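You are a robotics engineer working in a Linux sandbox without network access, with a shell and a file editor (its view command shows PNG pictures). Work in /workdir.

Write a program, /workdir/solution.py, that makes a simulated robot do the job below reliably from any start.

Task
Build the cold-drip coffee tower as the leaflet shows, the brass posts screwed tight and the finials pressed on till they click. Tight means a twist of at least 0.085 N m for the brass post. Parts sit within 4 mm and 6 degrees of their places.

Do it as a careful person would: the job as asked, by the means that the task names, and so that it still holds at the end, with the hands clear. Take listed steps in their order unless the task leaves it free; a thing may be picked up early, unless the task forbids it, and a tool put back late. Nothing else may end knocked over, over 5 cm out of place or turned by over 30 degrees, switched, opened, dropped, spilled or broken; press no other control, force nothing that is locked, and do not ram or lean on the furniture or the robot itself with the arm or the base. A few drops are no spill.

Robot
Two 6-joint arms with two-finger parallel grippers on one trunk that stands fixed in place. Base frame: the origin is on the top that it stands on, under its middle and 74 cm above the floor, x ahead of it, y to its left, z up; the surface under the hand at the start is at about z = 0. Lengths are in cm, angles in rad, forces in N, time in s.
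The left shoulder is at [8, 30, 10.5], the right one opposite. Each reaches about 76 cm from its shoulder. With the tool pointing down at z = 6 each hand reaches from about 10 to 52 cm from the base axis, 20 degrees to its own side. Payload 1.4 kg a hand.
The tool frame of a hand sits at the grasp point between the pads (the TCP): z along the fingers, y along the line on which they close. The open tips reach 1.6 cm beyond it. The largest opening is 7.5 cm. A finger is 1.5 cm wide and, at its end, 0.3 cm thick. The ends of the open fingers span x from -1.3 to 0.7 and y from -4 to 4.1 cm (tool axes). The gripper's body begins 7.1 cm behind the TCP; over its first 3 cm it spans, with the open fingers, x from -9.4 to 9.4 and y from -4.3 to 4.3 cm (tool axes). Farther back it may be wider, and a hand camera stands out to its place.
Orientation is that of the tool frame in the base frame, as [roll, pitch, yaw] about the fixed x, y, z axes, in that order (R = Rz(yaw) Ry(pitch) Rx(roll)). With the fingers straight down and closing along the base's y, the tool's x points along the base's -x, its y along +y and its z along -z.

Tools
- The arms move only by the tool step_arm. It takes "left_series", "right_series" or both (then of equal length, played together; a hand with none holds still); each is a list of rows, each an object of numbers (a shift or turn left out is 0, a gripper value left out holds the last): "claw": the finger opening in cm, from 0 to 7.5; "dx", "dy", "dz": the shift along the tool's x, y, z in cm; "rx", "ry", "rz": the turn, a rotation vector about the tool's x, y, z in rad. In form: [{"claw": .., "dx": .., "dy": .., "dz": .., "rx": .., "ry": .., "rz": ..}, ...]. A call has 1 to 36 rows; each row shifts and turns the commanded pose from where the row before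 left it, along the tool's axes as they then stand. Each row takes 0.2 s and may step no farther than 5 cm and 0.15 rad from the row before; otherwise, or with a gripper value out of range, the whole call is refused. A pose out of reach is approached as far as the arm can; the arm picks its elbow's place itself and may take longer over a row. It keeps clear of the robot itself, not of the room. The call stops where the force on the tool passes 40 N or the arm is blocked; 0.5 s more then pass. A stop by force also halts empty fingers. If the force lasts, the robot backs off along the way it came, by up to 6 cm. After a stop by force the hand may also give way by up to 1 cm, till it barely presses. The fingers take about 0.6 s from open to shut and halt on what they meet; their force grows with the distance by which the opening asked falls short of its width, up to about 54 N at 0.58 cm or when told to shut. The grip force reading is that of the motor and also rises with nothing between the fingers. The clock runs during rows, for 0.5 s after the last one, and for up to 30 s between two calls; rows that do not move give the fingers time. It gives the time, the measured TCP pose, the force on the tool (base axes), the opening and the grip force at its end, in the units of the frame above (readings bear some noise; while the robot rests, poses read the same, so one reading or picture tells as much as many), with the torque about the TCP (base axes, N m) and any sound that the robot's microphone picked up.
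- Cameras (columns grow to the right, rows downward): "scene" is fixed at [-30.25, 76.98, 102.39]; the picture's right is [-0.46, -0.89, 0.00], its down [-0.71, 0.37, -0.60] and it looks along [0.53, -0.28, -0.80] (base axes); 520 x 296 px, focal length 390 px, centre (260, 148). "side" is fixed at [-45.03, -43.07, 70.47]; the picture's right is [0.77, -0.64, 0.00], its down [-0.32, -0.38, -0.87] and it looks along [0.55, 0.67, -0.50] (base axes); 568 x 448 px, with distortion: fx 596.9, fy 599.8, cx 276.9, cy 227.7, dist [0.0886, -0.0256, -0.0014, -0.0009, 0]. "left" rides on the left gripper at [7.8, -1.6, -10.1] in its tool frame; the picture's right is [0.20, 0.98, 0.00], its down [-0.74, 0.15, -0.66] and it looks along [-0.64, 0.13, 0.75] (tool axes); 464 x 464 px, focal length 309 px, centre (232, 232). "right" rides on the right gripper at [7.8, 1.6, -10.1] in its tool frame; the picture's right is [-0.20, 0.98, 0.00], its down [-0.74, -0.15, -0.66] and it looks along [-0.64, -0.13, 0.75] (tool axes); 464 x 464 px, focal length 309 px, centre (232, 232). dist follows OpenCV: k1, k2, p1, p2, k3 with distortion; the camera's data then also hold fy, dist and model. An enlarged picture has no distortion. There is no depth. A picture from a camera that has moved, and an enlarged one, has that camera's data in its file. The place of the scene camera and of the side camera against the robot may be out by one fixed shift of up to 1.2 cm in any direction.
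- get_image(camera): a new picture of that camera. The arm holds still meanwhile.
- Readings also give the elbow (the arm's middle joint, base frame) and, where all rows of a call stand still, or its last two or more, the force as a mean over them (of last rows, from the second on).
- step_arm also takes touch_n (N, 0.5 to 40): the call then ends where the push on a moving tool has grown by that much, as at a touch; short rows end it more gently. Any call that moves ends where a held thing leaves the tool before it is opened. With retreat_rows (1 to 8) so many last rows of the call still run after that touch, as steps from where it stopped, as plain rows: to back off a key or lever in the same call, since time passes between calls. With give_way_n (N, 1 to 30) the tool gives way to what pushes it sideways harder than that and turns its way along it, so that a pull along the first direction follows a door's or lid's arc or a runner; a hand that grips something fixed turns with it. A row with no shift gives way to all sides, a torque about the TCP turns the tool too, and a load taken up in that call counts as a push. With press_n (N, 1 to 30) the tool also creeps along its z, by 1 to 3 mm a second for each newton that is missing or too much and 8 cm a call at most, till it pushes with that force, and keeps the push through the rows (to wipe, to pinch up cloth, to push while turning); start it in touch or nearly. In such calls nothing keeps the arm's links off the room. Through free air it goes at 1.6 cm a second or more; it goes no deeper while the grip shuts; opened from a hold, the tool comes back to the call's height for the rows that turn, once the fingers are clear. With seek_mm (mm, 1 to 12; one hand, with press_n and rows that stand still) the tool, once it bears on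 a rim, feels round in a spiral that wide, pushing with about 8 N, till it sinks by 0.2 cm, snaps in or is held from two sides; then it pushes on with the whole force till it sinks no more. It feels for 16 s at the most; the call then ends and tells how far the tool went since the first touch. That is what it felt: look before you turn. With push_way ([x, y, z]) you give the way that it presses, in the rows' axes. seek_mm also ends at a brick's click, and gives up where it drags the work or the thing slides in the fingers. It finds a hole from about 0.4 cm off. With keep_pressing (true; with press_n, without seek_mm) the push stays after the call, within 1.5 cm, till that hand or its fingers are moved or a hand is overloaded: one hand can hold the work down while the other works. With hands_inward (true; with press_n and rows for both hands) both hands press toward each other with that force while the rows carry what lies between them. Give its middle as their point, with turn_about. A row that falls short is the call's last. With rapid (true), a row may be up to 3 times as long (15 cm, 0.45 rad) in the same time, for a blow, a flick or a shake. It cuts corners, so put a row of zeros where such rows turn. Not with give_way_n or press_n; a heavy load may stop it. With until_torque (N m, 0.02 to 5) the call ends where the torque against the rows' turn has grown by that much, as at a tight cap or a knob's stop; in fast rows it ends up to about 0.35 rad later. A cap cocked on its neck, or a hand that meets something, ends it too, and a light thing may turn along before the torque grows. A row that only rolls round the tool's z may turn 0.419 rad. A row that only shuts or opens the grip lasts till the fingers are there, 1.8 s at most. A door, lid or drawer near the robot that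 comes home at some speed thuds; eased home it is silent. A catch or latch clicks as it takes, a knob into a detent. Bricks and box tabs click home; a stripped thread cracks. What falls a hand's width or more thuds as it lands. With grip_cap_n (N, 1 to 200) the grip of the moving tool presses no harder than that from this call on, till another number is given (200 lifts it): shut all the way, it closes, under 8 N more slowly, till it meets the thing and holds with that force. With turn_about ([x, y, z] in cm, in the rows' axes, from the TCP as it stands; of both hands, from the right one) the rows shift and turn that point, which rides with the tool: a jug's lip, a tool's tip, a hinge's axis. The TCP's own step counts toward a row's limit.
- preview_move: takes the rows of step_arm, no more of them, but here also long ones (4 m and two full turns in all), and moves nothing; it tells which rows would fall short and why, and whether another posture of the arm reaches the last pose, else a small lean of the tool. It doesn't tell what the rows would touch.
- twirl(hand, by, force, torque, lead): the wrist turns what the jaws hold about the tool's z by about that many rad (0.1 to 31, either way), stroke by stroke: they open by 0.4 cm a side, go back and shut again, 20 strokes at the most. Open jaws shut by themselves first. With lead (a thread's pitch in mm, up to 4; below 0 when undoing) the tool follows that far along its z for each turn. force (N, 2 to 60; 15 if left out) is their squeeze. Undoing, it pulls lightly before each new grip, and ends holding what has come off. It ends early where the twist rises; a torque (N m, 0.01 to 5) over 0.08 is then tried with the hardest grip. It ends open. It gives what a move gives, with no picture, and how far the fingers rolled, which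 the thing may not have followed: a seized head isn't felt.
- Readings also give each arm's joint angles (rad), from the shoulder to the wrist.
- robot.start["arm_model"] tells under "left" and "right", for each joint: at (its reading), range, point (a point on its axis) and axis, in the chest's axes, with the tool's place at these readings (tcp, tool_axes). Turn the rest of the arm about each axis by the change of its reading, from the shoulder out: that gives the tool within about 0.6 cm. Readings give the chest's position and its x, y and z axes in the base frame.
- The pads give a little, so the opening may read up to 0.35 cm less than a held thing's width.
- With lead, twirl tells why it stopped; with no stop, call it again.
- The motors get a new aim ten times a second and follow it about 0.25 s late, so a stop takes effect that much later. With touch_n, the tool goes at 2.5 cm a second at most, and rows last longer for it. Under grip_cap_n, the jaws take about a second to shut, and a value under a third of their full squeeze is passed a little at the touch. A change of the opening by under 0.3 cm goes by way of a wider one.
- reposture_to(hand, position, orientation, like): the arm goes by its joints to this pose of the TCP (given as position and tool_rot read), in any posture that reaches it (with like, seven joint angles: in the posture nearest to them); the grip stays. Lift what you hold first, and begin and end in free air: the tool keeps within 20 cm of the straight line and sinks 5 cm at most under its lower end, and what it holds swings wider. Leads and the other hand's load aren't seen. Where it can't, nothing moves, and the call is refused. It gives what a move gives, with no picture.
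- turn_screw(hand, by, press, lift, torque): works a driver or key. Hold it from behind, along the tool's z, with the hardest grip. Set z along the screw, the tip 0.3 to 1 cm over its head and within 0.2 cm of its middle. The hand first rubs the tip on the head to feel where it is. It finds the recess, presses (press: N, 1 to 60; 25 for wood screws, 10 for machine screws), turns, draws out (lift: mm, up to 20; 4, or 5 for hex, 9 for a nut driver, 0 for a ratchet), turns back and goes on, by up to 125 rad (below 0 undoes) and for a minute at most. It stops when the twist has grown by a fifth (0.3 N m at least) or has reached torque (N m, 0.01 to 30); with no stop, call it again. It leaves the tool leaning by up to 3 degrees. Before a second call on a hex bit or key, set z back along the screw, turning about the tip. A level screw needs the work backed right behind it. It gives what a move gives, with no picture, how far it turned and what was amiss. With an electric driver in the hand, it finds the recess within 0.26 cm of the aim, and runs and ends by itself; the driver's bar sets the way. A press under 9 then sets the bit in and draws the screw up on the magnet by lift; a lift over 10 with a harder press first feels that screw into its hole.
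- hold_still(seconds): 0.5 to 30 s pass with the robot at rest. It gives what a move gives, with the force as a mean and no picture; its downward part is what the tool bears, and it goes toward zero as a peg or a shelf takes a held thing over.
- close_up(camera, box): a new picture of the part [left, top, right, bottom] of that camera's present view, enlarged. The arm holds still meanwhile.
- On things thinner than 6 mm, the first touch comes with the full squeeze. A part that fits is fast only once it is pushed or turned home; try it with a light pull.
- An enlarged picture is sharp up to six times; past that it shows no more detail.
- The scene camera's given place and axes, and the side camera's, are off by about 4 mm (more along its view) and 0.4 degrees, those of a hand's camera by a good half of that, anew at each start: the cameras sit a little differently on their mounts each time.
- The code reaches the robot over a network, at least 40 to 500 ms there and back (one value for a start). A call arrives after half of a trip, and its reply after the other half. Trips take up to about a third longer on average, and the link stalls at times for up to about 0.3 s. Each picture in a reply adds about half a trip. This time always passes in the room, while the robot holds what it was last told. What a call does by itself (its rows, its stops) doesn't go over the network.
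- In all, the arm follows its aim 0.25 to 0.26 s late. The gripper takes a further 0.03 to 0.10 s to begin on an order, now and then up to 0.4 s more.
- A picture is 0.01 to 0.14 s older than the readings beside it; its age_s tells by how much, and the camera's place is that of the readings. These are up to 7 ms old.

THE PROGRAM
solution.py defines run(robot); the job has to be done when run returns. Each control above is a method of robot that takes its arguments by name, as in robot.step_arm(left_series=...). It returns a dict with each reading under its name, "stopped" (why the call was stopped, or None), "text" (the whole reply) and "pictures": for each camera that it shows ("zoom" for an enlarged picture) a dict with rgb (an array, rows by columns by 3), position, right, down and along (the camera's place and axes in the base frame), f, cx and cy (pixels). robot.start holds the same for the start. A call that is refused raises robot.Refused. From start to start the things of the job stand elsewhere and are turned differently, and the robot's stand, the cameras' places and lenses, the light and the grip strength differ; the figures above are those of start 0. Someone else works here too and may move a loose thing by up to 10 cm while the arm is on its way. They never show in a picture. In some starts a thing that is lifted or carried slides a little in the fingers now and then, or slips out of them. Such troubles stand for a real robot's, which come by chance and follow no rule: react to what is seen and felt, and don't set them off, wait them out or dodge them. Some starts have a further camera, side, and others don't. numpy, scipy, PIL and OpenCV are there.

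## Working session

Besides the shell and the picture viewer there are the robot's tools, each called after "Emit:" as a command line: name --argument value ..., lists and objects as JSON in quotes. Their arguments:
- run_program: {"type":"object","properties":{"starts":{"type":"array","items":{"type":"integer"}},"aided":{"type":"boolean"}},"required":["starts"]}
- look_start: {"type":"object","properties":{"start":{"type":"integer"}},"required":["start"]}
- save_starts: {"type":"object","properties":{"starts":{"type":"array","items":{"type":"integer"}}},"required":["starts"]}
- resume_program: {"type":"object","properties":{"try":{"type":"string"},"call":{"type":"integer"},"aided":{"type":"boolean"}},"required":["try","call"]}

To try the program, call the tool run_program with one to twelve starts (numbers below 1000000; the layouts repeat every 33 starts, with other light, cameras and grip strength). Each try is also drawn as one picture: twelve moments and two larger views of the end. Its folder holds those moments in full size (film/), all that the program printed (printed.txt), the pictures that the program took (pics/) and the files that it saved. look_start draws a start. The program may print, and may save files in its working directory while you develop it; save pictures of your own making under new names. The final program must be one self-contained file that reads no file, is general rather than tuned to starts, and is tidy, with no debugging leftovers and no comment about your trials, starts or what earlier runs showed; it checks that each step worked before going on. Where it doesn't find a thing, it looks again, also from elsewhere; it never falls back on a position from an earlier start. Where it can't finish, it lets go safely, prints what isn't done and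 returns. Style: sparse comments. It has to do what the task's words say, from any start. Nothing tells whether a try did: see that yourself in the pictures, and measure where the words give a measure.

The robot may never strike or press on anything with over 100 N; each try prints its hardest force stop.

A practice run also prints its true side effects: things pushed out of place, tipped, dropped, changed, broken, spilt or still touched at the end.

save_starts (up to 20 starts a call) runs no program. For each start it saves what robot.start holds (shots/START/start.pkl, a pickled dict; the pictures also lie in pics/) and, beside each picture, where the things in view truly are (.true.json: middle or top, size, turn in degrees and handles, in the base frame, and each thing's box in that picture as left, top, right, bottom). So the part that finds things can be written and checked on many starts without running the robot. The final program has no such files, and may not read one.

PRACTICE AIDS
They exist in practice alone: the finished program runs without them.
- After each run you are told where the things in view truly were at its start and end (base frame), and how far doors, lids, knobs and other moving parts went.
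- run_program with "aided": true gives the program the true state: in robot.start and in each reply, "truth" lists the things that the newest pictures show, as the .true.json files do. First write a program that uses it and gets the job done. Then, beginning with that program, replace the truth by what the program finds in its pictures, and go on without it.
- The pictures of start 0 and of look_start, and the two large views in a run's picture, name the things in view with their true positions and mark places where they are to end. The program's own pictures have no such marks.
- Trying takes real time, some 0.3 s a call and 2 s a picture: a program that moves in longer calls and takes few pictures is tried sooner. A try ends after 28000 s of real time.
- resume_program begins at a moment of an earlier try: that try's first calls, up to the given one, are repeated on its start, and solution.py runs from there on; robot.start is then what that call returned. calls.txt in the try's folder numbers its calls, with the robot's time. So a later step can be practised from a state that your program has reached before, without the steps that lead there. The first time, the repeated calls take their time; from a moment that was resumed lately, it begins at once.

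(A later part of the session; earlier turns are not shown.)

```bash
cd /workdir && cat src/e_plan.py src/g_grip.py
```

```text
# ---------------------------------------------------------------- keeping clear

def surface(kind):
    rings = []
    for x, y, z0, z1, r0, r1, bore, _ in SHAPES[kind]:
        wall = [(r0 + (r1 - r0) * u, z0 + (z1 - z0) * u) for u in np.linspace(0, 1, int(z1 - z0 + 1.9))]
        top = [(r, z1) for r in np.arange(bore, r1 - 0.2, 1.3)]
        rings += [np.c_[[x, y] + circle(r, n), np.full(n, z)] for r, z in wall + top for n in [int(6 * r + 5)]]
    return np.vstack(rings)


def hull_of(kind):
    return Block([(*p, z) for s in SHAPES[kind] for z in s[2:4] for p in s[:2] + circle(s[4] * 1.02, 16)])


SURFACE, HULL = {kind: surface(kind) for kind in SHAPES}, {kind: hull_of(kind) for kind in SHAPES}
PLATES = np.array([(x, y * s, 0.5) for x in range(2, 10) for y in range(20, 41) for s in (1, -1)], float)
MAST_BALLS = np.array([(*p, z, 0.9) for r, z in ((4.7, 1), (4.7, 2.5), (4.7, 4), (3.6, 6), (2.6, 8)) for p in circle(r, 22)]
                      + [(*p, 3.0) for p in np.linspace((1, 0, 8), (-16, 0, 55), 40)] + [(*p, 2.5) for p in MAST[2].samples])
PROBES = np.array([(0, 0, 8), (9, 0, -11), (-9, 0, -7), (0, 7, 0), (0, -7, 0)], float)
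FOLDED = np.array([0, -0.15, -0.85, 1.25, 0, 0])
PARKS = [np.array([swing, *fold, 0, 0]) for swing in np.arange(-105, 106, 15) * DEG
         for fold in (FOLDED[1:4], (-0.2, -0.2, 1.4), (-0.3, 0.15, 1.4), (-0.6, 0.2, 1.3))]
ROOMY, FAR, CRUISE = 1.8, 5.0, 7.4
FINGER_BALLS = np.array([(-0.3, 0.1, -1.15, 2.25), (-5.9, 1.75, -5.95, 2.35), (-0.3, 1.5, -5.6, 2.3)])
FOOT_LINE, UPPER_LINE = np.linspace((0, -7.1, -6.7), (0, 7.1, -6.7), 8), np.linspace((-0.6, 0, -0.4), (-3.3, 0, 26), 14)


def room_to_self(side, q, width):
    """How far the hand is from where the robot stops it short of its own foot and upper arm."""
    frames, finger = links(side, q), FINGER_BALLS + (0, width / 2, 0, 0)
    balls = np.vstack([finger, finger * (1, -1, 1, 1), (8.8, -1.9 * SIDES[side], -10.7, 2.35)])
    own = np.vstack([foot_of(side) + FOOT_LINE, apply(frames[1], UPPER_LINE)])
    gaps = norm(apply(frames[6], balls[:, :3])[:, None] - own, axis=2) - balls[:, 3:]
    return min(gaps[:, :len(FOOT_LINE)].min() - 3.4, gaps[:, len(FOOT_LINE):].min() - 4.25)


def robot_points(blocks):
    return np.vstack([apply(M, block.samples) for block, M in blocks])


class Space:
    """What one arm has to keep clear of: the things, the table, the rest of the robot and the fence."""

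    def __init__(self, arm, things, robot, fence, spare, daring):
        self.arm, self.side, self.spare = arm, arm.side, spare
        self.fence, self.daring = fence - (0, 0, daring), daring
        self.points = np.vstack([things, robot, MAST_BALLS[:, :3]])
        self.radii = np.r_[np.zeros(len(things)), np.full(len(robot), 2.0), MAST_BALLS[:, 3]]
        self.squares = (self.points ** 2).sum(1)
        self.stand, self.offsets = arm.errors(links(arm.side, arm.q))
        self.to_arm = inverse(self.stand)

    def frames(self, q):
        return [self.stand @ M for M in links(self.side, q + self.offsets)]

    def aim(self, M):
        q = joints_for(self.side, self.to_arm @ M)
        return None if q is None or leeway(q - self.offsets) < self.spare else q - self.offsets

    def body(self, q):
        """Points on the moving pieces of the arm."""
        pieces = arm_blocks(self.side, self.frames(q), OPEN)
        return robot_points(pieces[:-4] + pieces[-3:])

    def rooms(self, q, width, load=None, ground=0.0):
        """How far the arm and its load, a (kind, pose in the tool's frame), are from things, fence and ground."""
        frames = self.frames(q)
        pieces = arm_blocks(self.side, frames, width)
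        hand = pieces[:-4] + ([(HULL[load[0]], frames[6] @ load[1])] if load else [])
        pieces, least = hand + pieces[-3:], min(room_to_self(self.side, q, width) - 0.3 + 0.2 * self.daring, FAR)
        corners = [apply(M, block.corners) for block, M in pieces]
        beyond = (np.vstack(corners)[:, :2] @ self.fence[:, :2].T + self.fence[:, 2]).max()
        centres = np.array([M[:3, :3] @ block.centre + M[:3, 3] for block, M in pieces])
        squares = self.squares - 2 * centres @ self.points.T + (centres ** 2).sum(1)[:, None]
        for k, (block, M) in enumerate(pieces):
            near = np.flatnonzero(squares[k] < (block.radius + least + 3) ** 2)
            if len(near):
                least = min(least, (block.distance((self.points[near] - M[:3, 3]) @ M[:3, :3]) - self.radii[near]).min())
        if load:
            own = np.vstack([self.arm.foot - np.outer(range(-2, 10, 2), UP), apply(frames[1], np.outer(range(4, 28, 3), UP))])
            least = min(least, HULL[load[0]].distance(apply(inverse(hand[-1][1]), own)).min() - 5)
        return np.array([least, 6.5 - beyond, np.vstack(corners[:-3] + corners[-1:])[:, 2].min() - ground])

    def clearance(self, *posture):
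        return self.rooms(*posture).min()

    def allows(self, M):
        """Tells whether the empty hand can be at M with its fingers shut."""
        return (q := self.aim(M)) is not None and self.clearance(q, SHUT) > 0.3

    def column(self, M, pivot, heights, plumb):
        """Tool poses and joint angles straight up from M. Above plumb the tool may lean about pivot to stay in reach."""
        way, lean = [], 0.0
        for height in heights:
            while (q := self.aim(pose := raised(about(pivot, -lean * M[:3, 1]) @ M, height))) is None:
                lean += 3 * DEG
                if height <= plumb or lean > 40 * DEG:
                    return None
            way.append((pose, q))
        return way

    def route(self, goal, width, load=None, ground=0.0):
        """A clear path from where the arm stands, as a list of joint angles, or None."""
        def probes(q):
            return apply(links(self.side, q)[6], PROBES)

        def gap(a, b):
            return norm(a - b, axis=-1).max(-1)

        def spare(q):
            if leeway(q) < min(leeway(start) - 0.02, 0) or any(travel(q, bad) < berth for bad, berth in refused):
                return -1
            needed = np.full(3, ROOMY)
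            for rooms, p in ends:
                away = gap(probes(q), p)
                needed = np.minimum(needed, np.maximum(rooms + 0.15 * away, np.minimum(rooms + (0.6 * away, 0, 0), 0.4)) - 0.3)
            return (self.rooms(q, width, load, ground) - needed).min()

        def free(a, b):
            length = sum(itertools.starmap(gap, itertools.pairwise(probes(q) for q in np.linspace(a, b, 5)))) + 1e-6
            if length > 8 and spare((a + b) / 2) < 0:
                return False
            u = 0.5 / length
            while u < 1:
                room = spare(a + u * (b - a))
                if room < 0:
                    return False
                u += (room + 0.9) / length
            return True

        def shortened(path):
            for i, j in sorted(itertools.combinations(range(len(path)), 2), key=lambda pair: pair[0] - pair[1]):
                if j > i + 1 and free(path[i], path[j]):
                    return shortened(path[:i + 1] + path[j:])
            return path

        start = self.arm.q
        refused = [(bad, min(0.2, 0.8 * travel(start, bad), 0.8 * travel(goal, bad))) for bad in self.arm.refused]
        ends = [(self.rooms(q, width, load, ground), probes(q)) for q in (start, goal)]
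        if ends[1][0][0] < 0:
            return None
        if free(start, goal):
            return [start, goal]
        rng, trees = np.random.default_rng(0), [[[start]], [[goal]]]
        for turn in range(700):
            tree, other = trees[turn % 2], trees[1 - turn % 2]
            stem = tree[rng.integers(len(tree))] if turn % 3 else [start + rng.random() * (goal - start)]
            q = self.near(stem[-1], rng, 3 + 14 * rng.random())
            if q is None or spare(q) < 0.2:
                continue
            stem = min(tree, key=lambda path: travel(path[-1], q))
            if free(stem[-1], q):
                tree.append(stem + [q])
                link = min(other, key=lambda path: travel(path[-1], q))
                if free(q, link[-1]):
                    path = tree[-1] + link[::-1]
                    return shortened(path[::-1] if turn % 2 else path)
        return None

    def near(self, q, rng, distance):
        """A random pose near that of q, mostly higher up and nearer to the foot."""
        M = self.frames(q)[6]
        inward = unit((self.arm.foot - M[:3, 3]) * [1, 1, 0])
        shift = distance * (0.55 * rng.normal(size=3) + 0.6 * UP + 0.3 * inward)
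        M = at(shift) @ about(M[:3, 3], UP * rng.normal() * distance * 0.025) @ M
        way = self.column(about(M[:3, 3], M[:3, 1] * rng.normal() * distance * 0.015) @ M, M[:3, 3], [0], -1)
        return way and way[0][1]


def leeway(q):
    """How far the joints are from their limits, from a stretched arm and from postures where two axes fall in line."""
    pitch = q[1] + q[2]
    wrist = 2 + UPPER_ARM * np.sin(q[1]) + FOREARM @ (np.cos(pitch), 0, np.sin(pitch)) + WRIST * np.cos(pitch + q[3])
    return min(slack(q), (wrist - 5.8) / 20, 1.41 - abs(q[4]), 0.7 * (q[2] + 1.23))


def travel(a, b):
    return norm((a - b) * [1.3, 1.3, 1, 0.7, 0.6, 0.5])


def paced(side, path, step, turn):
    """Joint angles, one for each row, at most step cm and turn rad apart and slower where a leg begins and ends.

    Each leg of the path is given by its end or by all of its points."""
    rows, last = [], path[0]
    for leg in path[1:]:
        leg = np.vstack([last, leg]) if np.ndim(leg) == 2 else np.linspace(last, leg, 9)
        poses = [links(side, q)[6] for q in leg]
        steps = [max(norm(B[:3, 3] - A[:3, 3]) / step, norm(rotvec(A[:3, :3].T @ B[:3, :3])) / turn, 1e-6)
                 for A, B in itertools.pairwise(poses)]
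        total = sum(steps)
        shares = np.r_[0.5, np.ones(int(total)), 0.5, 0.2] if total > 0.6 else np.ones(1)
        marks = np.cumsum(shares) / shares.sum() * total
        rows += list(np.array([np.interp(marks, np.r_[0, np.cumsum(steps)], angles) for angles in leg.T]).T)
        last = leg[-1]
    return rows


# ---------------------------------------------------------------- grips and places

# the height of the fingertips over the part's bottom, and its width between them
GRIPS = {
    'brass': (6.4, 1.7), 'black': (6.4, 1.7), 'valve': (7.55, 0.98), 'finial': (0.45, 1.8), 'filter': (2.85, 1.08),
    'collar': (0.8, 5.6), 'spreader': (0.8, 4.8), 'lid': (0.8, 5.8), 'beaker': (6.2, 5.6), 'narrow': (3.7, 4.8),
    'wide': (4.3, 5.8), 'deck': (0.15, 5.2),
}
# heights over the seat: where the part enters something, where it is let go, where it is free; and how far the fingers open
SEATS = {
    'brass': ([0.82], 0, 6.7, 1.6), 'beaker': ([1.15], 0, 14.0, 0.9), 'collar': ([0.7], 0, 7.3, 0.9),
    'deck': ([2.6], 0, 4.6, 2.0), 'narrow': ([1.55], 0, 5.0, 1.6), 'filter': ([4.8], 0.8, 6.6, 0.6),
    'spreader': ([0.7], 0, 2.8, 1.4), 'black': ([1.6], 0, 6.0, 1.4), 'finial': ([1.2], 0.2, 3.3, 1.4),
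    'wide': ([1.62], 0, 5.0, 1.4), 'valve': ([1.7], 0, 7.9, 1.4), 'lid': ([3.2, 0.7], 0, 4.8, 1.4),
}
# how far from its bottom a lying part is held
WAISTS = {'brass': 6.2, 'black': 6.2, 'valve': 8.25, 'finial': 1.2, 'filter': 3.15, 'beaker': 4.6, 'narrow': 4.2, 'wide': 4.5,
          **dict.fromkeys(CAPS, 0.65)}
# how a part is taken: how far off its waist, at what skew, and how much wider than it the fingers open
PLAIN = (0.0, 0.0, 2.4)
TIPS = [(-0.6, 0, 1.6), (0.7, 0, 1.6)]
LEANS = np.array([-32, -24, -16, -8, 0, 4, 10, 16, 22, 28, 34, 40, 45, 50, 56]) * DEG
HEADINGS = np.arange(0, 360, 6) * DEG
HOVER, THREAD, TOUCH, LAG, TIGHT, SHOVE = 0.45, 0.33, 8, 0.4, 2.5, 5
FIRM = 0.16  # N m: the twist that is asked for, and the joints' friction on top of it
# where a part is tried, one after the other: ahead of its seat, to the left of it, and turned
SHIFTS = np.array([(0, 0, 0), (0, 0, 0), (0.15, 0, 0.025), (-0.15, 0, -0.025), (0.08, 0.14, -0.025), (0.08, -0.14, 0.025),
                   (0.3, 0, 0), (-0.3, 0, 0)])
# how much too far ahead these appear in the fingers
BEYOND = {'narrow': 0.06, 'filter': 0.13, 'wide': 0.04, 'collar': -0.04, 'lid': -0.05}


def grip_of(kind, lean, side=0):
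    """The tool's pose in the frame of the part. A deck is held by its rim and its middle hole, on either side."""
    M = hand_pose((0, 0, 0), 0, lean)
    return at((-apply(M, PINCH)[0], 4.5 * side, GRIPS[kind][0] - apply(M, TIPS)[:, 2].min())) @ M


def grips_of(kind):
    if kind == 'deck':
        return [(lean, grip_of(kind, lean, side)) for lean in LEANS[LEANS >= 0] for side in (1, -1)]
    return [(lean, grip_of(kind, lean)) for lean in LEANS]


def lying_grips(kind):
    """The grips on a part that lies with its top ahead of the hand or behind it."""
    grips = []
    for lean, tilt in itertools.product(np.array([-44, -34, -20, 0, 20, 32, 42, 50]) * DEG, (LYING[kind], -LYING[kind])):
        rest, M = frame(ry(tilt), UP * lift_of(kind, abs(tilt))), hand_pose((0, 0, 0), 0, lean)
        x, _, z = apply(rest, UP * WAISTS[kind])
        if kind != 'filter' or -85 * DEG < lean + tilt < 125 * DEG:  # else the fingers meet its disc
            grips.append((lean, inverse(rest) @ at((x - apply(M, PINCH)[0], 0, max(0.4 * z, z - 1.2) - apply(M, TIPS)[:, 2].min())) @ M))
    return grips


def levelled(grip):
    return frame(rz(-heading_of(grip))) @ grip


class Place:
    """Where a part rests, given in a parent's frame, and the way up from there. A lying part's top points to yaw."""

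    slant = np.zeros(3)  # the turn from upright of a part that leans on something

    def __init__(self, kind, parent, offset, way=None, tilt=0.0, yaw=None, manner=PLAIN):
        self.kind, self.parent, self.offset, self.tilt, self.yaw, self.manner = kind, parent, np.array(offset, float), tilt, yaw, manner
        self.entries, self.floor, self.top, gap = self.way = way or SEATS[kind]
        self.opening, self.plumb, self.lift = min(GRIPS[kind][1] + gap, OPEN), self.entries[0] + HOVER + 0.1, lift_of(kind, tilt)

    def pose(self):
        return (self.parent.pose() if self.parent else np.eye(4)) @ at(self.offset)

    def point(self):
        M = self.pose()
        return np.r_[apply(M, UP * (0 if self.tilt or self.slant.any() else self.entries[-1]))[:2], max(M[2, 3], self.lift)]

    def headings(self, grip, wanted):
        return wanted if self.yaw is None else np.array([self.yaw + np.pi * (levelled(grip)[0, 2] < 0)])

    def holding(self, point, heading, grip):
        """The pose of the tool that holds the part at that point."""
        grip = levelled(grip)
        return frame(rot(self.slant) @ rz(heading) @ ry(np.copysign(self.tilt, grip[0, 2])), point) @ grip

    def heights(self):
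        stages = np.linspace(self.floor, self.plumb, int(self.plumb / 2) + 2), np.linspace(self.plumb, self.top, int(self.top / 2) + 2)
        return np.r_[stages[0], stages[1][1:]]


def open_way(kind, z=0.0, depth=0.3, gap=PLAIN[2]):
    """The way up from a place that is not a seat."""
    return [depth], 0, max(CRUISE + ROOMY - z, HEIGHT[kind] - GRIPS[kind][0] + ROOMY), gap


def place_of(part, manner=PLAIN):
    (shift, skew, gap), M = manner, part.pose()
    if lies(M):
        N = about(apply(M, UP * (WAISTS[part.kind] + shift)), UP * skew) @ M @ at(UP * shift)
        way, yaw = open_way(part.kind, gap=gap), None if on_end(M) else np.arctan2(N[1, 2], N[0, 2])
        return Place(part.kind, part, apply(inverse(M), N[:3, 3]), way, np.pi if on_end(M) else tilt_of(M), yaw, manner)
    depth = 1.7 if RADIUS[part.kind] < 1 and M[2, 3] > 0.5 else 0.3
    place = Place(part.kind, part, (0, 0, 0), part.way or open_way(part.kind, M[2, 3], depth, gap), manner=manner)
    if tilt_of(M) > 6 * DEG and part.state == 'loose':
        place.slant, place.plumb = tilt_of(M) * unit(np.cross(UP, M[:3, 2])), max(place.plumb, place.top - 2.5)
    return place


def awkward_places(part):
    """Further ways to take a part that is hemmed in or lies across the arm's reach."""
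    shifts = (0, -2.5, 1.7) if part.fallen() and part.kind in ('brass', 'black') else (0,)
    skews = [] if not part.fallen() or part.kind in GLASSES + CAPS else [20] if HEIGHT[part.kind] < 5 else [20, 40]
    manners = [(0, 1.0), (0, PLAIN[2])] + [(side * skew * DEG, 0.8 + skew / 10) for skew in skews for side in (1, -1)]
    return [place_of(part, (shift, *manner)) for shift in shifts for manner in manners]


class Station:
    """One way for a hand to hold a part at a place and to rise from it."""

    def __init__(self, space, place, heading, grip, point=None, whim=0.0):
        self.space, self.arm, self.place, self.grip, self.heights = space, space.arm, place, grip, place.heights()
        self.heading, self.point = place.headings(grip, [heading])[0], place.point() if point is None else point
        point, M = self.point, place.holding(self.point, self.heading, grip)
        self.way, self.cost = space.column(M, point, self.heights, place.plumb), np.inf
        if self.way:
            self.poses, self.top = [pose for pose, _ in self.way], self.way[-1][1]
            q = self.way[0][1]
            self.leeway = min(leeway(q) for height, (_, q) in zip(self.heights, self.way) if height <= place.plumb)
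            self.flaws = (self.leeway < 0.08) + 2 * sum(any(travel(q, bad) < 0.25 for _, q in self.way) for bad in self.arm.refused)
            self.cost = (5 * max(0.2 - self.leeway, 0) + 0.25 * (q[4] ** 2 + q[5] ** 2) + (norm((point - self.arm.foot)[:2]) / 50) ** 2
                         + norm(rotvec(M[:3, :3].T @ self.poses[-1][:3, :3])) + TIGHT * self.flaws + whim
                         + np.abs(place.manner) @ (0.2, 2, 0))
            if place.kind == 'finial' and place.way is SEATS['finial']:
                self.cost += 20 * max(0.06 - slack(pushing(q, space.frames(q), point, 18)), 0)

    def rooms(self):
        rooms = []
        for height, (_, q) in zip(self.heights, self.way or []):
            load = (self.place.kind, inverse(self.grip)) if height > self.place.plumb + 0.5 else None
            rooms.append(self.space.clearance(q, self.place.opening, load))
            if rooms[-1] < -0.1:
                break
        return np.array(rooms or [-1])

    def price(self):
        """The cost, with that of passing close to things."""
        least, short = self.rooms.min(), np.maximum(1.4 - self.rooms, 0) ** 2
        return self.cost + 2 * short.mean() + 2 * short.max() + TIGHT * (least < 0.3) if least > 0.05 else np.inf

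    def pose_at(self, height):
        k = np.interp(height, self.heights, range(len(self.heights)))
        return between(self.poses[int(k)], self.poses[int(np.ceil(k))], k % 1)

    def tight(self):
        return self.flaws > 0 or self.rooms.min() < 0.3


def stations(space, place, grip, headings, whim):
    """Those that are in reach, by their number among the headings."""
    point, headings = place.point(), place.headings(grip, headings)
    facing = (np.abs(wrap(headings - bearing(space.side, point))) < 2.3) & (norm(point - space.arm.foot) < 80)
    found = {k: Station(space, place, headings[k], grip, point, whim()) for k in np.flatnonzero(facing)}
    return {k: station for k, station in found.items() if station.way}


def best_of(group, limit=np.inf):
    """The station with the least price, if that is under the limit."""
    best = None
    for station in sorted(group, key=lambda station: station.cost):
        if station.cost < limit and station.price < limit:
            best, limit = station, station.price
    return best


def best_pair(options):
    """Of (extra cost, stations to take at, stations to set down at) options, the cheapest two stations, or None."""
    best, least = None, np.inf
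    options = [(extra + min(s.cost for s in starts), extra, starts, ends) for extra, starts, ends in options if starts and ends]
    for bound, extra, starts, ends in sorted(options, key=lambda option: option[0] + min(s.cost for s in option[3])):
        end = best_of(ends, least - bound)
        start = end and best_of(starts, least - extra - end.price)
        if start:
            best, least = (start, end), extra + start.price + end.price
    return best
```

```bash
cd /workdir && sed -n 1,340p src/f_bench.py
```

```text
# ---------------------------------------------------------------- the bench

class Trouble(Exception):
    """Something did not go as planned."""


class Stuck(Trouble):
    """No grip serves to carry a part."""


class Part(Node):
    """A part that is missing, loose, held or built."""

    def __init__(self, est, kind):
        super().__init__(est, kind, np.eye(4), np.ones(6))
        self.state, self.matched, self.doubts, self.sharpest, self.fits = 'missing', False, 0, np.inf, {}
        self.ray = None  # the one direction from which it has been seen so far
        self.trusted = None  # where it last was for sure
        self.handled, self.tumbled, self.width, self.way, self.turned, self.homes = False, False, 0.0, None, 0.0, []

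    def lost(self):
        return self.state == 'missing' and self.trusted is not None

    def fallen(self):
        return self.state == 'loose' and lies(self.pose())

    def movable(self):
        return self.state == 'loose' and self.kind != 'valve' and not self.way and not self.fallen()

    def least(self):
        """The quality from which an outline counts as this part. Many a corner looks a little like a finial."""
        return 0.55 if self.kind == 'finial' and self.state == 'loose' else 0.42

    def middle(self):
        return apply(self.pose(), UP * HEIGHT[self.kind] / 2)

    def overlaps(self, kind, M):
        """Tells whether a part of that kind at M would be in this one."""
        gap, heights = apply(M, UP * HEIGHT[kind] / 2) - self.middle(), (HEIGHT[kind], HEIGHT[self.kind])
        if self.state == 'built' and self.kind in GLASSES and kind in CAPS:
            return norm(gap[:2]) < RADIUS[self.kind] + 0.3 and abs(gap[2]) < heights[1] / 2 - 0.25
        if self.state != 'loose':
            return self.state == 'built' and np.ptp(heights) < 1 and norm(gap) < 2
        if on_end(M) and on_end(self.pose()):
            return norm(gap[:2]) < RADIUS[kind] + RADIUS[self.kind] - 0.5 and abs(gap[2]) < np.mean(heights) - 0.5
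        return norm(gap) < CORE[kind] + CORE[self.kind] - 0.5


LOOSE_KINDS = ['base', 'deck', 'deck', 'collar', 'lid', *GLASSES, 'spreader', 'filter', 'finial', 'finial', 'finial']
ALIKE = {kind: family for family in (GLASSES, ('spreader', 'filter')) for kind in family}
BOLTED, PROPS = ('base', 'deck'), ('base', 'deck', 'rack', *CAPS)
FLOORS = {'base': 0, 'beaker': 2.39, 'narrow': 12.6, 'wide': 22.4}  # the level round these in the tower
SLIDE = np.array([0.5, 0.04, 0.5, 1.5 * DEG, 7 * DEG, 1.5 * DEG])


def trial(picture, M, members, others, blocks, sigma=spread(1.5, 0.03, 0.3, 0)):
    """Fits (kind, place) members of a frame near M to one picture, apart from the estimate. Returns outlines and pose."""
    est, picture = Filter(), copy.copy(picture)
    picture.camera = Node(est, 'camera', picture.camera.pose(), np.zeros(6))
    holder = Node(est, 'holder', M, sigma)
    holder.reset(None, M, sigma)
    nodes = [Node(est, kind, at(place), spread(0.05, 0, 0, 0), holder) for kind, place in members]

    def outlines():
        hiding = others + [(node, node.pose()) for node in nodes]
        return [line for line in (Outline(picture, node, hiding, blocks) for node in nodes) if len(line.uv) >= 8]

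    return fit_outlines(est, outlines, (est.x.copy(), est.P.copy()), (9, 6, 4, 3) if lies(M) else (4, 3))[0], holder.pose()


def bolt_turn(picture, part, others, blocks):
    """The further turn of the base or a deck at which its three studs or holes fit best, or None if that is not plain."""
    M, eye = part.pose(), picture.camera.position()
    if part.kind == 'base':
        across = unit(np.cross(UP, apply(inverse(M), eye)))
        offsets = [(*aside * across[:2], z) for z in (2.6, 2.9, 3.2, 3.45) for aside in (-0.47, -0.16, 0, 0.16, 0.47)]
    else:
        offsets = np.c_[circle(0.48, 8), np.ones(8)]
    X = apply(M, np.c_[circle(5.5, 360), np.zeros(360)][:, None] + offsets).reshape(-1, 3)
    uv = picture.project(X)[0]
    seen = picture.inside(uv) & unhidden(X, eye, blocks, 0.2)
    for other, N in others:
        seen &= ~hidden_by(other.kind, apply(inverse(N), X), apply(inverse(N), eye), -0.15)
    x, y = np.clip(uv, 0, picture.size - 1).astype(int).T
    if part.kind == 'base':  # a stud is greyer than the wood on both sides of it
        grey, seen = (tint(picture.smooth[y, x]) @ (-1, 1, 0)).reshape(360, 4, 5), seen.reshape(360, 4, 5).all(2)
        scores = 2.5 * ((grey[..., 1:4].mean(2) - grey[..., ::4].max(2)) * seen).sum(1) / np.maximum(seen.sum(1), 2)
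    else:
        along = picture.project(X + 0.02 * np.tile(np.cross(UP, offsets) @ M[:3, :3].T, (360, 1)))[0] - uv
        scores = (picture.edge_maps(1)[direction_bin(along[:, ::-1] * [-1, 1]), y, x] * seen).reshape(360, 8).mean(1)
    scores, yaws = scores.reshape(3, -1).sum(0), np.arange(120) * DEG
    best = np.argmax(scores)
    rival = scores[np.abs(wrap(yaws - yaws[best], 120 * DEG)) > 12 * DEG].max()
    return wrap(yaws[best], 120 * DEG) if scores[best] > max(0.9, 1.5 * rival) else None


def floor_shows(picture, middle, blocks):
    """Tells whether the beaker's floor shows through it at its lower end, or gives None if the view is unfit."""
    eye = picture.camera.position()
    angles = np.arctan2(*(middle - eye)[1::-1]) + np.linspace(-1.35, 1.35, 26)
    X = middle + np.c_[2.55 * np.cos(angles), 2.55 * np.sin(angles), np.full(26, -3.25)]
    uv = picture.project(X)[0]
    if not (0.5 < unit(eye - middle)[2] < 0.94 and picture.inside(uv).all() and unhidden(X, eye, blocks, 0.2).all()):
        return None
    offset, strength = picture.steps(uv, unit(np.gradient(uv, axis=0))[:, ::-1] * [-1, 1], 3)
    return (strength * np.exp(-0.5 * (offset / 0.8) ** 2)).max(1).mean() > 0.37


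def slides(picture, part, blocks):
    """Motions between the fingers, in the tool's frame, after which a held part's outline lies well on edges."""
    M, tool = part.relative(), part.parent.pose()
    C = inverse(tool) @ picture.camera.pose()
    eye = apply(inverse(M), C[:3, 3])
    X, way = outline(part.kind, eye, norm(eye), 0.25)
    shown = ~hidden_by(part.kind, X, eye) & unhidden(apply(tool @ M, X), picture.camera.position(), blocks, 0.1)
    X, way, scale = X[shown], way[shown], 2 ** int(np.log2(picture.focal[0] / 130))
    steps = np.array(list(itertools.product(np.arange(-3.3, 1, 0.15), np.arange(-0.9, 1, 0.15))))
    shifts, maps, found = steps @ [M[:3, 2], np.cross(M[:3, 2], (0, 1, 0))], picture.edge_maps(scale), []
    for angle in np.arange(-24, 25, 2) * DEG:
        turn = about(PINCH, (0, angle, 0))
        here, ahead = (picture.project(apply(turn @ M, points), C)[0] for points in (X, X + 0.01 * way))
        uv = picture.project(apply(turn @ M, X) + shifts[:, None], C)[0]
        x, y = np.moveaxis(np.clip(uv / scale, 0, np.array(maps.shape[:0:-1]) - 1).astype(int), -1, 0)
        seen = ((uv > 0) & (uv < picture.size)).all(-1)
        strength = maps[direction_bin((ahead - here)[:, ::-1] * [-1, 1]), y, x] * seen
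        scores = strength.sum(1) / np.maximum(seen.sum(1), 0.6 * len(X) + 1) - 0.01 * norm(steps, axis=1)
        found.append((scores.max(), at(shifts[np.argmax(scores)]) @ turn))
    return [max(found[k:k + 5], key=lambda pair: pair[0])[1] for k in range(0, len(found), 5)]


class Bench:
    """What is known of the robot and the things, and the ways to move and to look."""

    def __init__(self, robot):
        self.robot, self.est = robot, Filter()
        self.arms = {side: Arm(self.est, side, robot.start) for side in SIDES}
        self.parts = [Part(self.est, kind) for kind in LOOSE_KINDS + [kind for kind, _ in RACK]]
        self.rack, self.base = Part(self.est, 'rack'), self.parts[0]
        self.in_rack = dict(zip(self.parts[len(LOOSE_KINDS):], RACK))
        self.cameras, self.views, self.table, self.rests, self.decoys, self.clicked = {}, {}, {}, [], [], False
        for name, data in robot.start['pictures'].items():
            self.add_camera(name, data)
        self.unseen, self.rng = np.ones(len(SPOTS)), np.random.default_rng(0)
        self.seat = None  # the one that is being filled
        self.daring = 0  # how much of the safety margins is given up because no way was found
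        self.known_free = [(x, 30 * s) for x in (-14, 6) for s in (1, -1)]
        self.known_free += [p for arm in self.arms.values() for p in arm.foot[:2] + circle(6, 8)]
        self.known_free += [p for arm in self.arms.values() for p in arm.position()[:2] + circle(4, 8)]

    def add_camera(self, name, data):
        if name in SIDES:
            local, sigma = inverse(self.arms[name].reading) @ camera_pose(data), [0.15, 0.15, 0.3, 0.005, 0.004, 0.004]
        else:
            local, sigma = camera_pose(data), spread(0.9, 0.9, 0.4, 0.4)
        self.cameras[name] = Node(self.est, 'camera', local, sigma, self.arms.get(name))
        self.views[name] = Picture(self.cameras[name], data)

    def known(self):
        return [part for part in self.parts if part.state != 'missing']

    def missing(self):
        return [part for part in self.parts if part.state == 'missing']

    def blocks(self):
        return [piece for arm in self.arms.values() for piece in arm.blocks()] + [(block, np.eye(4)) for block in MAST]

    def other(self, arm):
        return self.arms['left' if arm.side == 'right' else 'right']

    # -------- moving

    def space(self, arm, without=(), alone=False, spare=0.06, coming=()):
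        """What the arm has to keep clear of; if alone, the other arm is taken to have made way."""
        things = [part for part in self.parts + [self.rack] if part.state in ('loose', 'built') or part.lost() and not part.handled]
        points = [apply(part.pose(), SURFACE[part.kind]) for part in things if part not in without]
        other = self.other(arm)
        robot = robot_points(zip(LINK_BLOCKS[:3], links(other.side, FOLDED)) if alone else other.blocks())
        fence = ConvexHull(self.known_free).equations
        return Space(arm, np.vstack([*points, *self.rests, *coming, PLATES]), robot, fence, spare, self.daring)

    def ground(self):
        """The height to travel above, since things may have been moved or not yet found."""
        return max([CRUISE] + [HEIGHT[part.kind] + STANDS_AT.get(part.kind, 0) for part in self.missing()])

    def call(self, name, **arguments):
        try:
            reply = getattr(self.robot, name)(**arguments)
        except self.robot.Refused as refusal:
            for arm in self.arms.values():
                arm.lose_command()
            raise Trouble(f'a move was refused: {refusal}') from refusal
        self.clicked |= any('heard' in line and ('snap' in line or 'click' in line) for line in reply['text'].splitlines())
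        for arm in self.arms.values():
            arm.read(reply)
        return reply

    def play(self, arm, path, step=4.3, turn=0.135, claw=None, free=True, rest=0, **options):
        """Moves through the joint angles of path. Returns why it was stopped, if that was asked for by options."""
        rows = arm.rows(paced(arm.side, [arm.q] + list(path), step, turn)) + [{'dx': 0.0}] * rest
        if claw is not None:
            rows[0]['claw'] = float(claw)
        for chunk in np.array_split(np.array(rows), (len(rows) + 35) // 36):
            reply = self.call('step_arm', **{arm.side + '_series': list(chunk)}, **options)
            if reply['stopped'] or 'out of reach' in reply['text']:
                arm.lose_command()
                arm.refused += [arm.q] * ('would meet' in reply['text'])
                self.check_load(arm, 'left the tool' in reply['text'])
                if options and reply['stopped']:
                    return reply['stopped']
                raise Trouble(f'the {arm.side} arm was stopped: {reply["stopped"] or "out of reach"}')
        self.check_load(arm)
        if free and norm(arm.force) < 12:
            arm.learn_command()
        return None

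    def check_load(self, arm, gone=False):
        part = arm.load
        if not part or arm.width > 0.6 * part.width and not gone:
            return
        if part.kind in ('brass', 'black') and abs(arm.width - 0.75) < 0.15:
            part.local, part.width = part.local @ at(-3.6 * UP), arm.width
            part.loosen(2 * SLIDE, at(PINCH))
            raise Trouble(f'the {part.kind} post hangs by its pin')
        arm.load, part.trusted = None, at(part.middle() * [1, 1, 0])
        self.lose(part)
        raise Trouble(f'the {part.kind} slipped out of the fingers')

    def claw(self, arm, opening, force=None):
        reply = self.call('step_arm', **{arm.side + '_series': [{'claw': float(opening)}]}, **({'grip_cap_n': force} if force else {}))
        if reply['stopped'] or 'out of reach' in reply['text']:
            arm.lose_command()

    def follow(self, arm, poses, step=1.5, turn=0.1, **options):
        """Moves the tool through true poses, on straight lines."""
        path, A = [], arm.pose()
        for B in poses:
            count = int(max(norm((B - A)[:3, 3]) / step, norm(rotvec(A[:3, :3].T @ B[:3, :3])) / turn) * 2) + 1
            path += [arm.aim(between(A, B, u)) for u in np.linspace(0, 1, count + 1)[1:]]
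            A = B
        if any(q is None or slack(q) < -0.01 for q in path):
            raise Trouble(f'a pose is out of the {arm.side} arm\'s reach')
        return self.play(arm, [np.array(path)], step, turn, **options)

    def go(self, arm, goal, opening=None):
        """Moves to the joint angles goal by a clear way."""
        load = arm.load and (arm.load.kind, arm.load.relative())
        path = self.space(arm).route(goal, opening or arm.width, load, self.ground())
        if path is None:
            raise Trouble(f'no clear way for the {arm.side} arm')
        if opening and opening < arm.width - 1:
            self.claw(arm, opening)
        self.play(arm, path[1:], claw=opening)

    def make_way(self, arm, points):
        """Parks the arm away from these points, unless it is well away from them."""
        def room(q):
            return tree.query(space.body(q), distance_upper_bound=18)[0].min().clip(0, 18)

        space, tree = self.space(arm), KDTree(points)
        present = room(arm.q)
        if present > 12:
            return
        goals = [(room(q), q) for q in PARKS if space.clearance(q, arm.width, None, self.ground()) > ROOMY]
        goals = [(travel(q, arm.q) - 5 * np.log1p(gap), q) for gap, q in goals if gap > 1.1 * present]
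        for _, q in sorted(goals, key=lambda goal: goal[0])[:4]:
            with contextlib.suppress(Trouble):
                return self.go(arm, q)

    # -------- looking

    def snap(self, name, box=None):
        if box is None:
            return self.robot.get_image(camera=name)['pictures'][name]
        return self.robot.close_up(camera=name, box=[int(round(edge)) for edge in box])['pictures']['zoom']

    def look(self, arm, points=None):
        """Looks with a hand's camera, at all that it sees or closely at these points."""
        box = None
        if points is not None:
            view = self.views[arm.side]
            uv = np.clip(view.project(points)[0], 0, view.size)
            size = np.clip(np.ptp(uv, axis=0).max(), view.size.min() / 2.5, view.size.min())
            corner = np.clip((uv.min(0) + uv.max(0) - size) / 2, 0, view.size - size)
            box = np.r_[corner, corner + size] if size < 0.8 * view.size.min() else None
        data = self.snap(arm.side, box)
        if arm.side not in self.cameras:
            self.add_camera(arm.side, data)
        lines = self.study(arm.side, data, wary=True)
        if lines is None:  # a stretched arm may still be swaying
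            self.call('hold_still', seconds=3)
            lines = self.study(arm.side, self.snap(arm.side, box))
        return lines

    def overview(self, name, weights):
        """Looks over the table in enlarged pictures of a fixed camera."""
        view = self.views[name]
        uv, depth = view.project(SPOTS + 2 * UP)
        wanted = view.inside(uv, 0) & (weights > 0.05 * weights.max()) & (depth > 10)
        if not wanted.any():
            return
        size = view.size / np.clip(np.median(depth[wanted]) / view.focal[0] / 0.14, 1.5, 4)
        low, high = np.maximum(uv[wanted].min(0) - 12, 0), np.minimum(uv[wanted].max(0) + 12, view.size)
        low = np.minimum(low, view.size - size)
        edges = [np.linspace(a, max(a, b - n), int(max(b - a - n, 0) / (n - 3) + 1.8)) for a, b, n in zip(low, high, size)]
        boxes = [np.r_[corner, corner + size] for corner in map(np.array, itertools.product(*edges))]
        tiles = [self.snap(name, box) for box in boxes if ((uv[wanted] > box[:2]) & (uv[wanted] < box[2:])).all(1).any()]
        if tiles:
            self.study(name, stitched(tiles))

    def study(self, name, data, wary=False):
        """Corrects the estimate by a picture and finds in it what is missing or has moved. Returns the outlines by part.

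        If wary, a picture that mostly goes against what is known is left unused, and the result is None.
        """
        picture, est, blocks, known = Picture(self.cameras[name], data), self.est, self.blocks(), self.known()
        coarseness = {part: picture.coarseness(part.middle()) for part in known}
        if name in SIDES and self.arms[name].load:
            self.notice_slide(picture, self.arms[name].load, blocks)
        before, sure = (est.x.copy(), est.P.copy()), self.sure_of(picture.camera)
        lines = track(est, [(picture, part) for part in known if coarseness[part] < 0.3], known, blocks)
        if wary and sure and sum(len(line.uv) * np.sign(0.42 - line.quality) for line in lines if line.part.state != 'held') > 15:
            est.x, est.P = before
            return None
        plain, rejected = [line for line in lines if len(line.uv) > 0.7 * line.whole], False
        if not sure and sum(line.quality > 0.6 for line in lines) < max(1 if self.seat else 2, 0.5 * len(plain)):
            est.x, est.P = before
            rejected = len(known) > 2
        for part in self.parts:
            part.matched = not rejected and any(line.part is part and line.quality >= part.least() for line in lines)
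        if rejected:
            return {}
        for line in lines:
            if line.quality > line.part.least() + 0.13 and line.part.ray is not None and norm(unit(line.ray) - line.part.ray) > 0.2:
                self.trust(line.part)
            elif line.part.matched and line.part.ray is None:
                line.part.trusted = line.part.pose()
        for line in plain:
            if line.part.state == 'loose' and coarseness[line.part] < 0.2:
```

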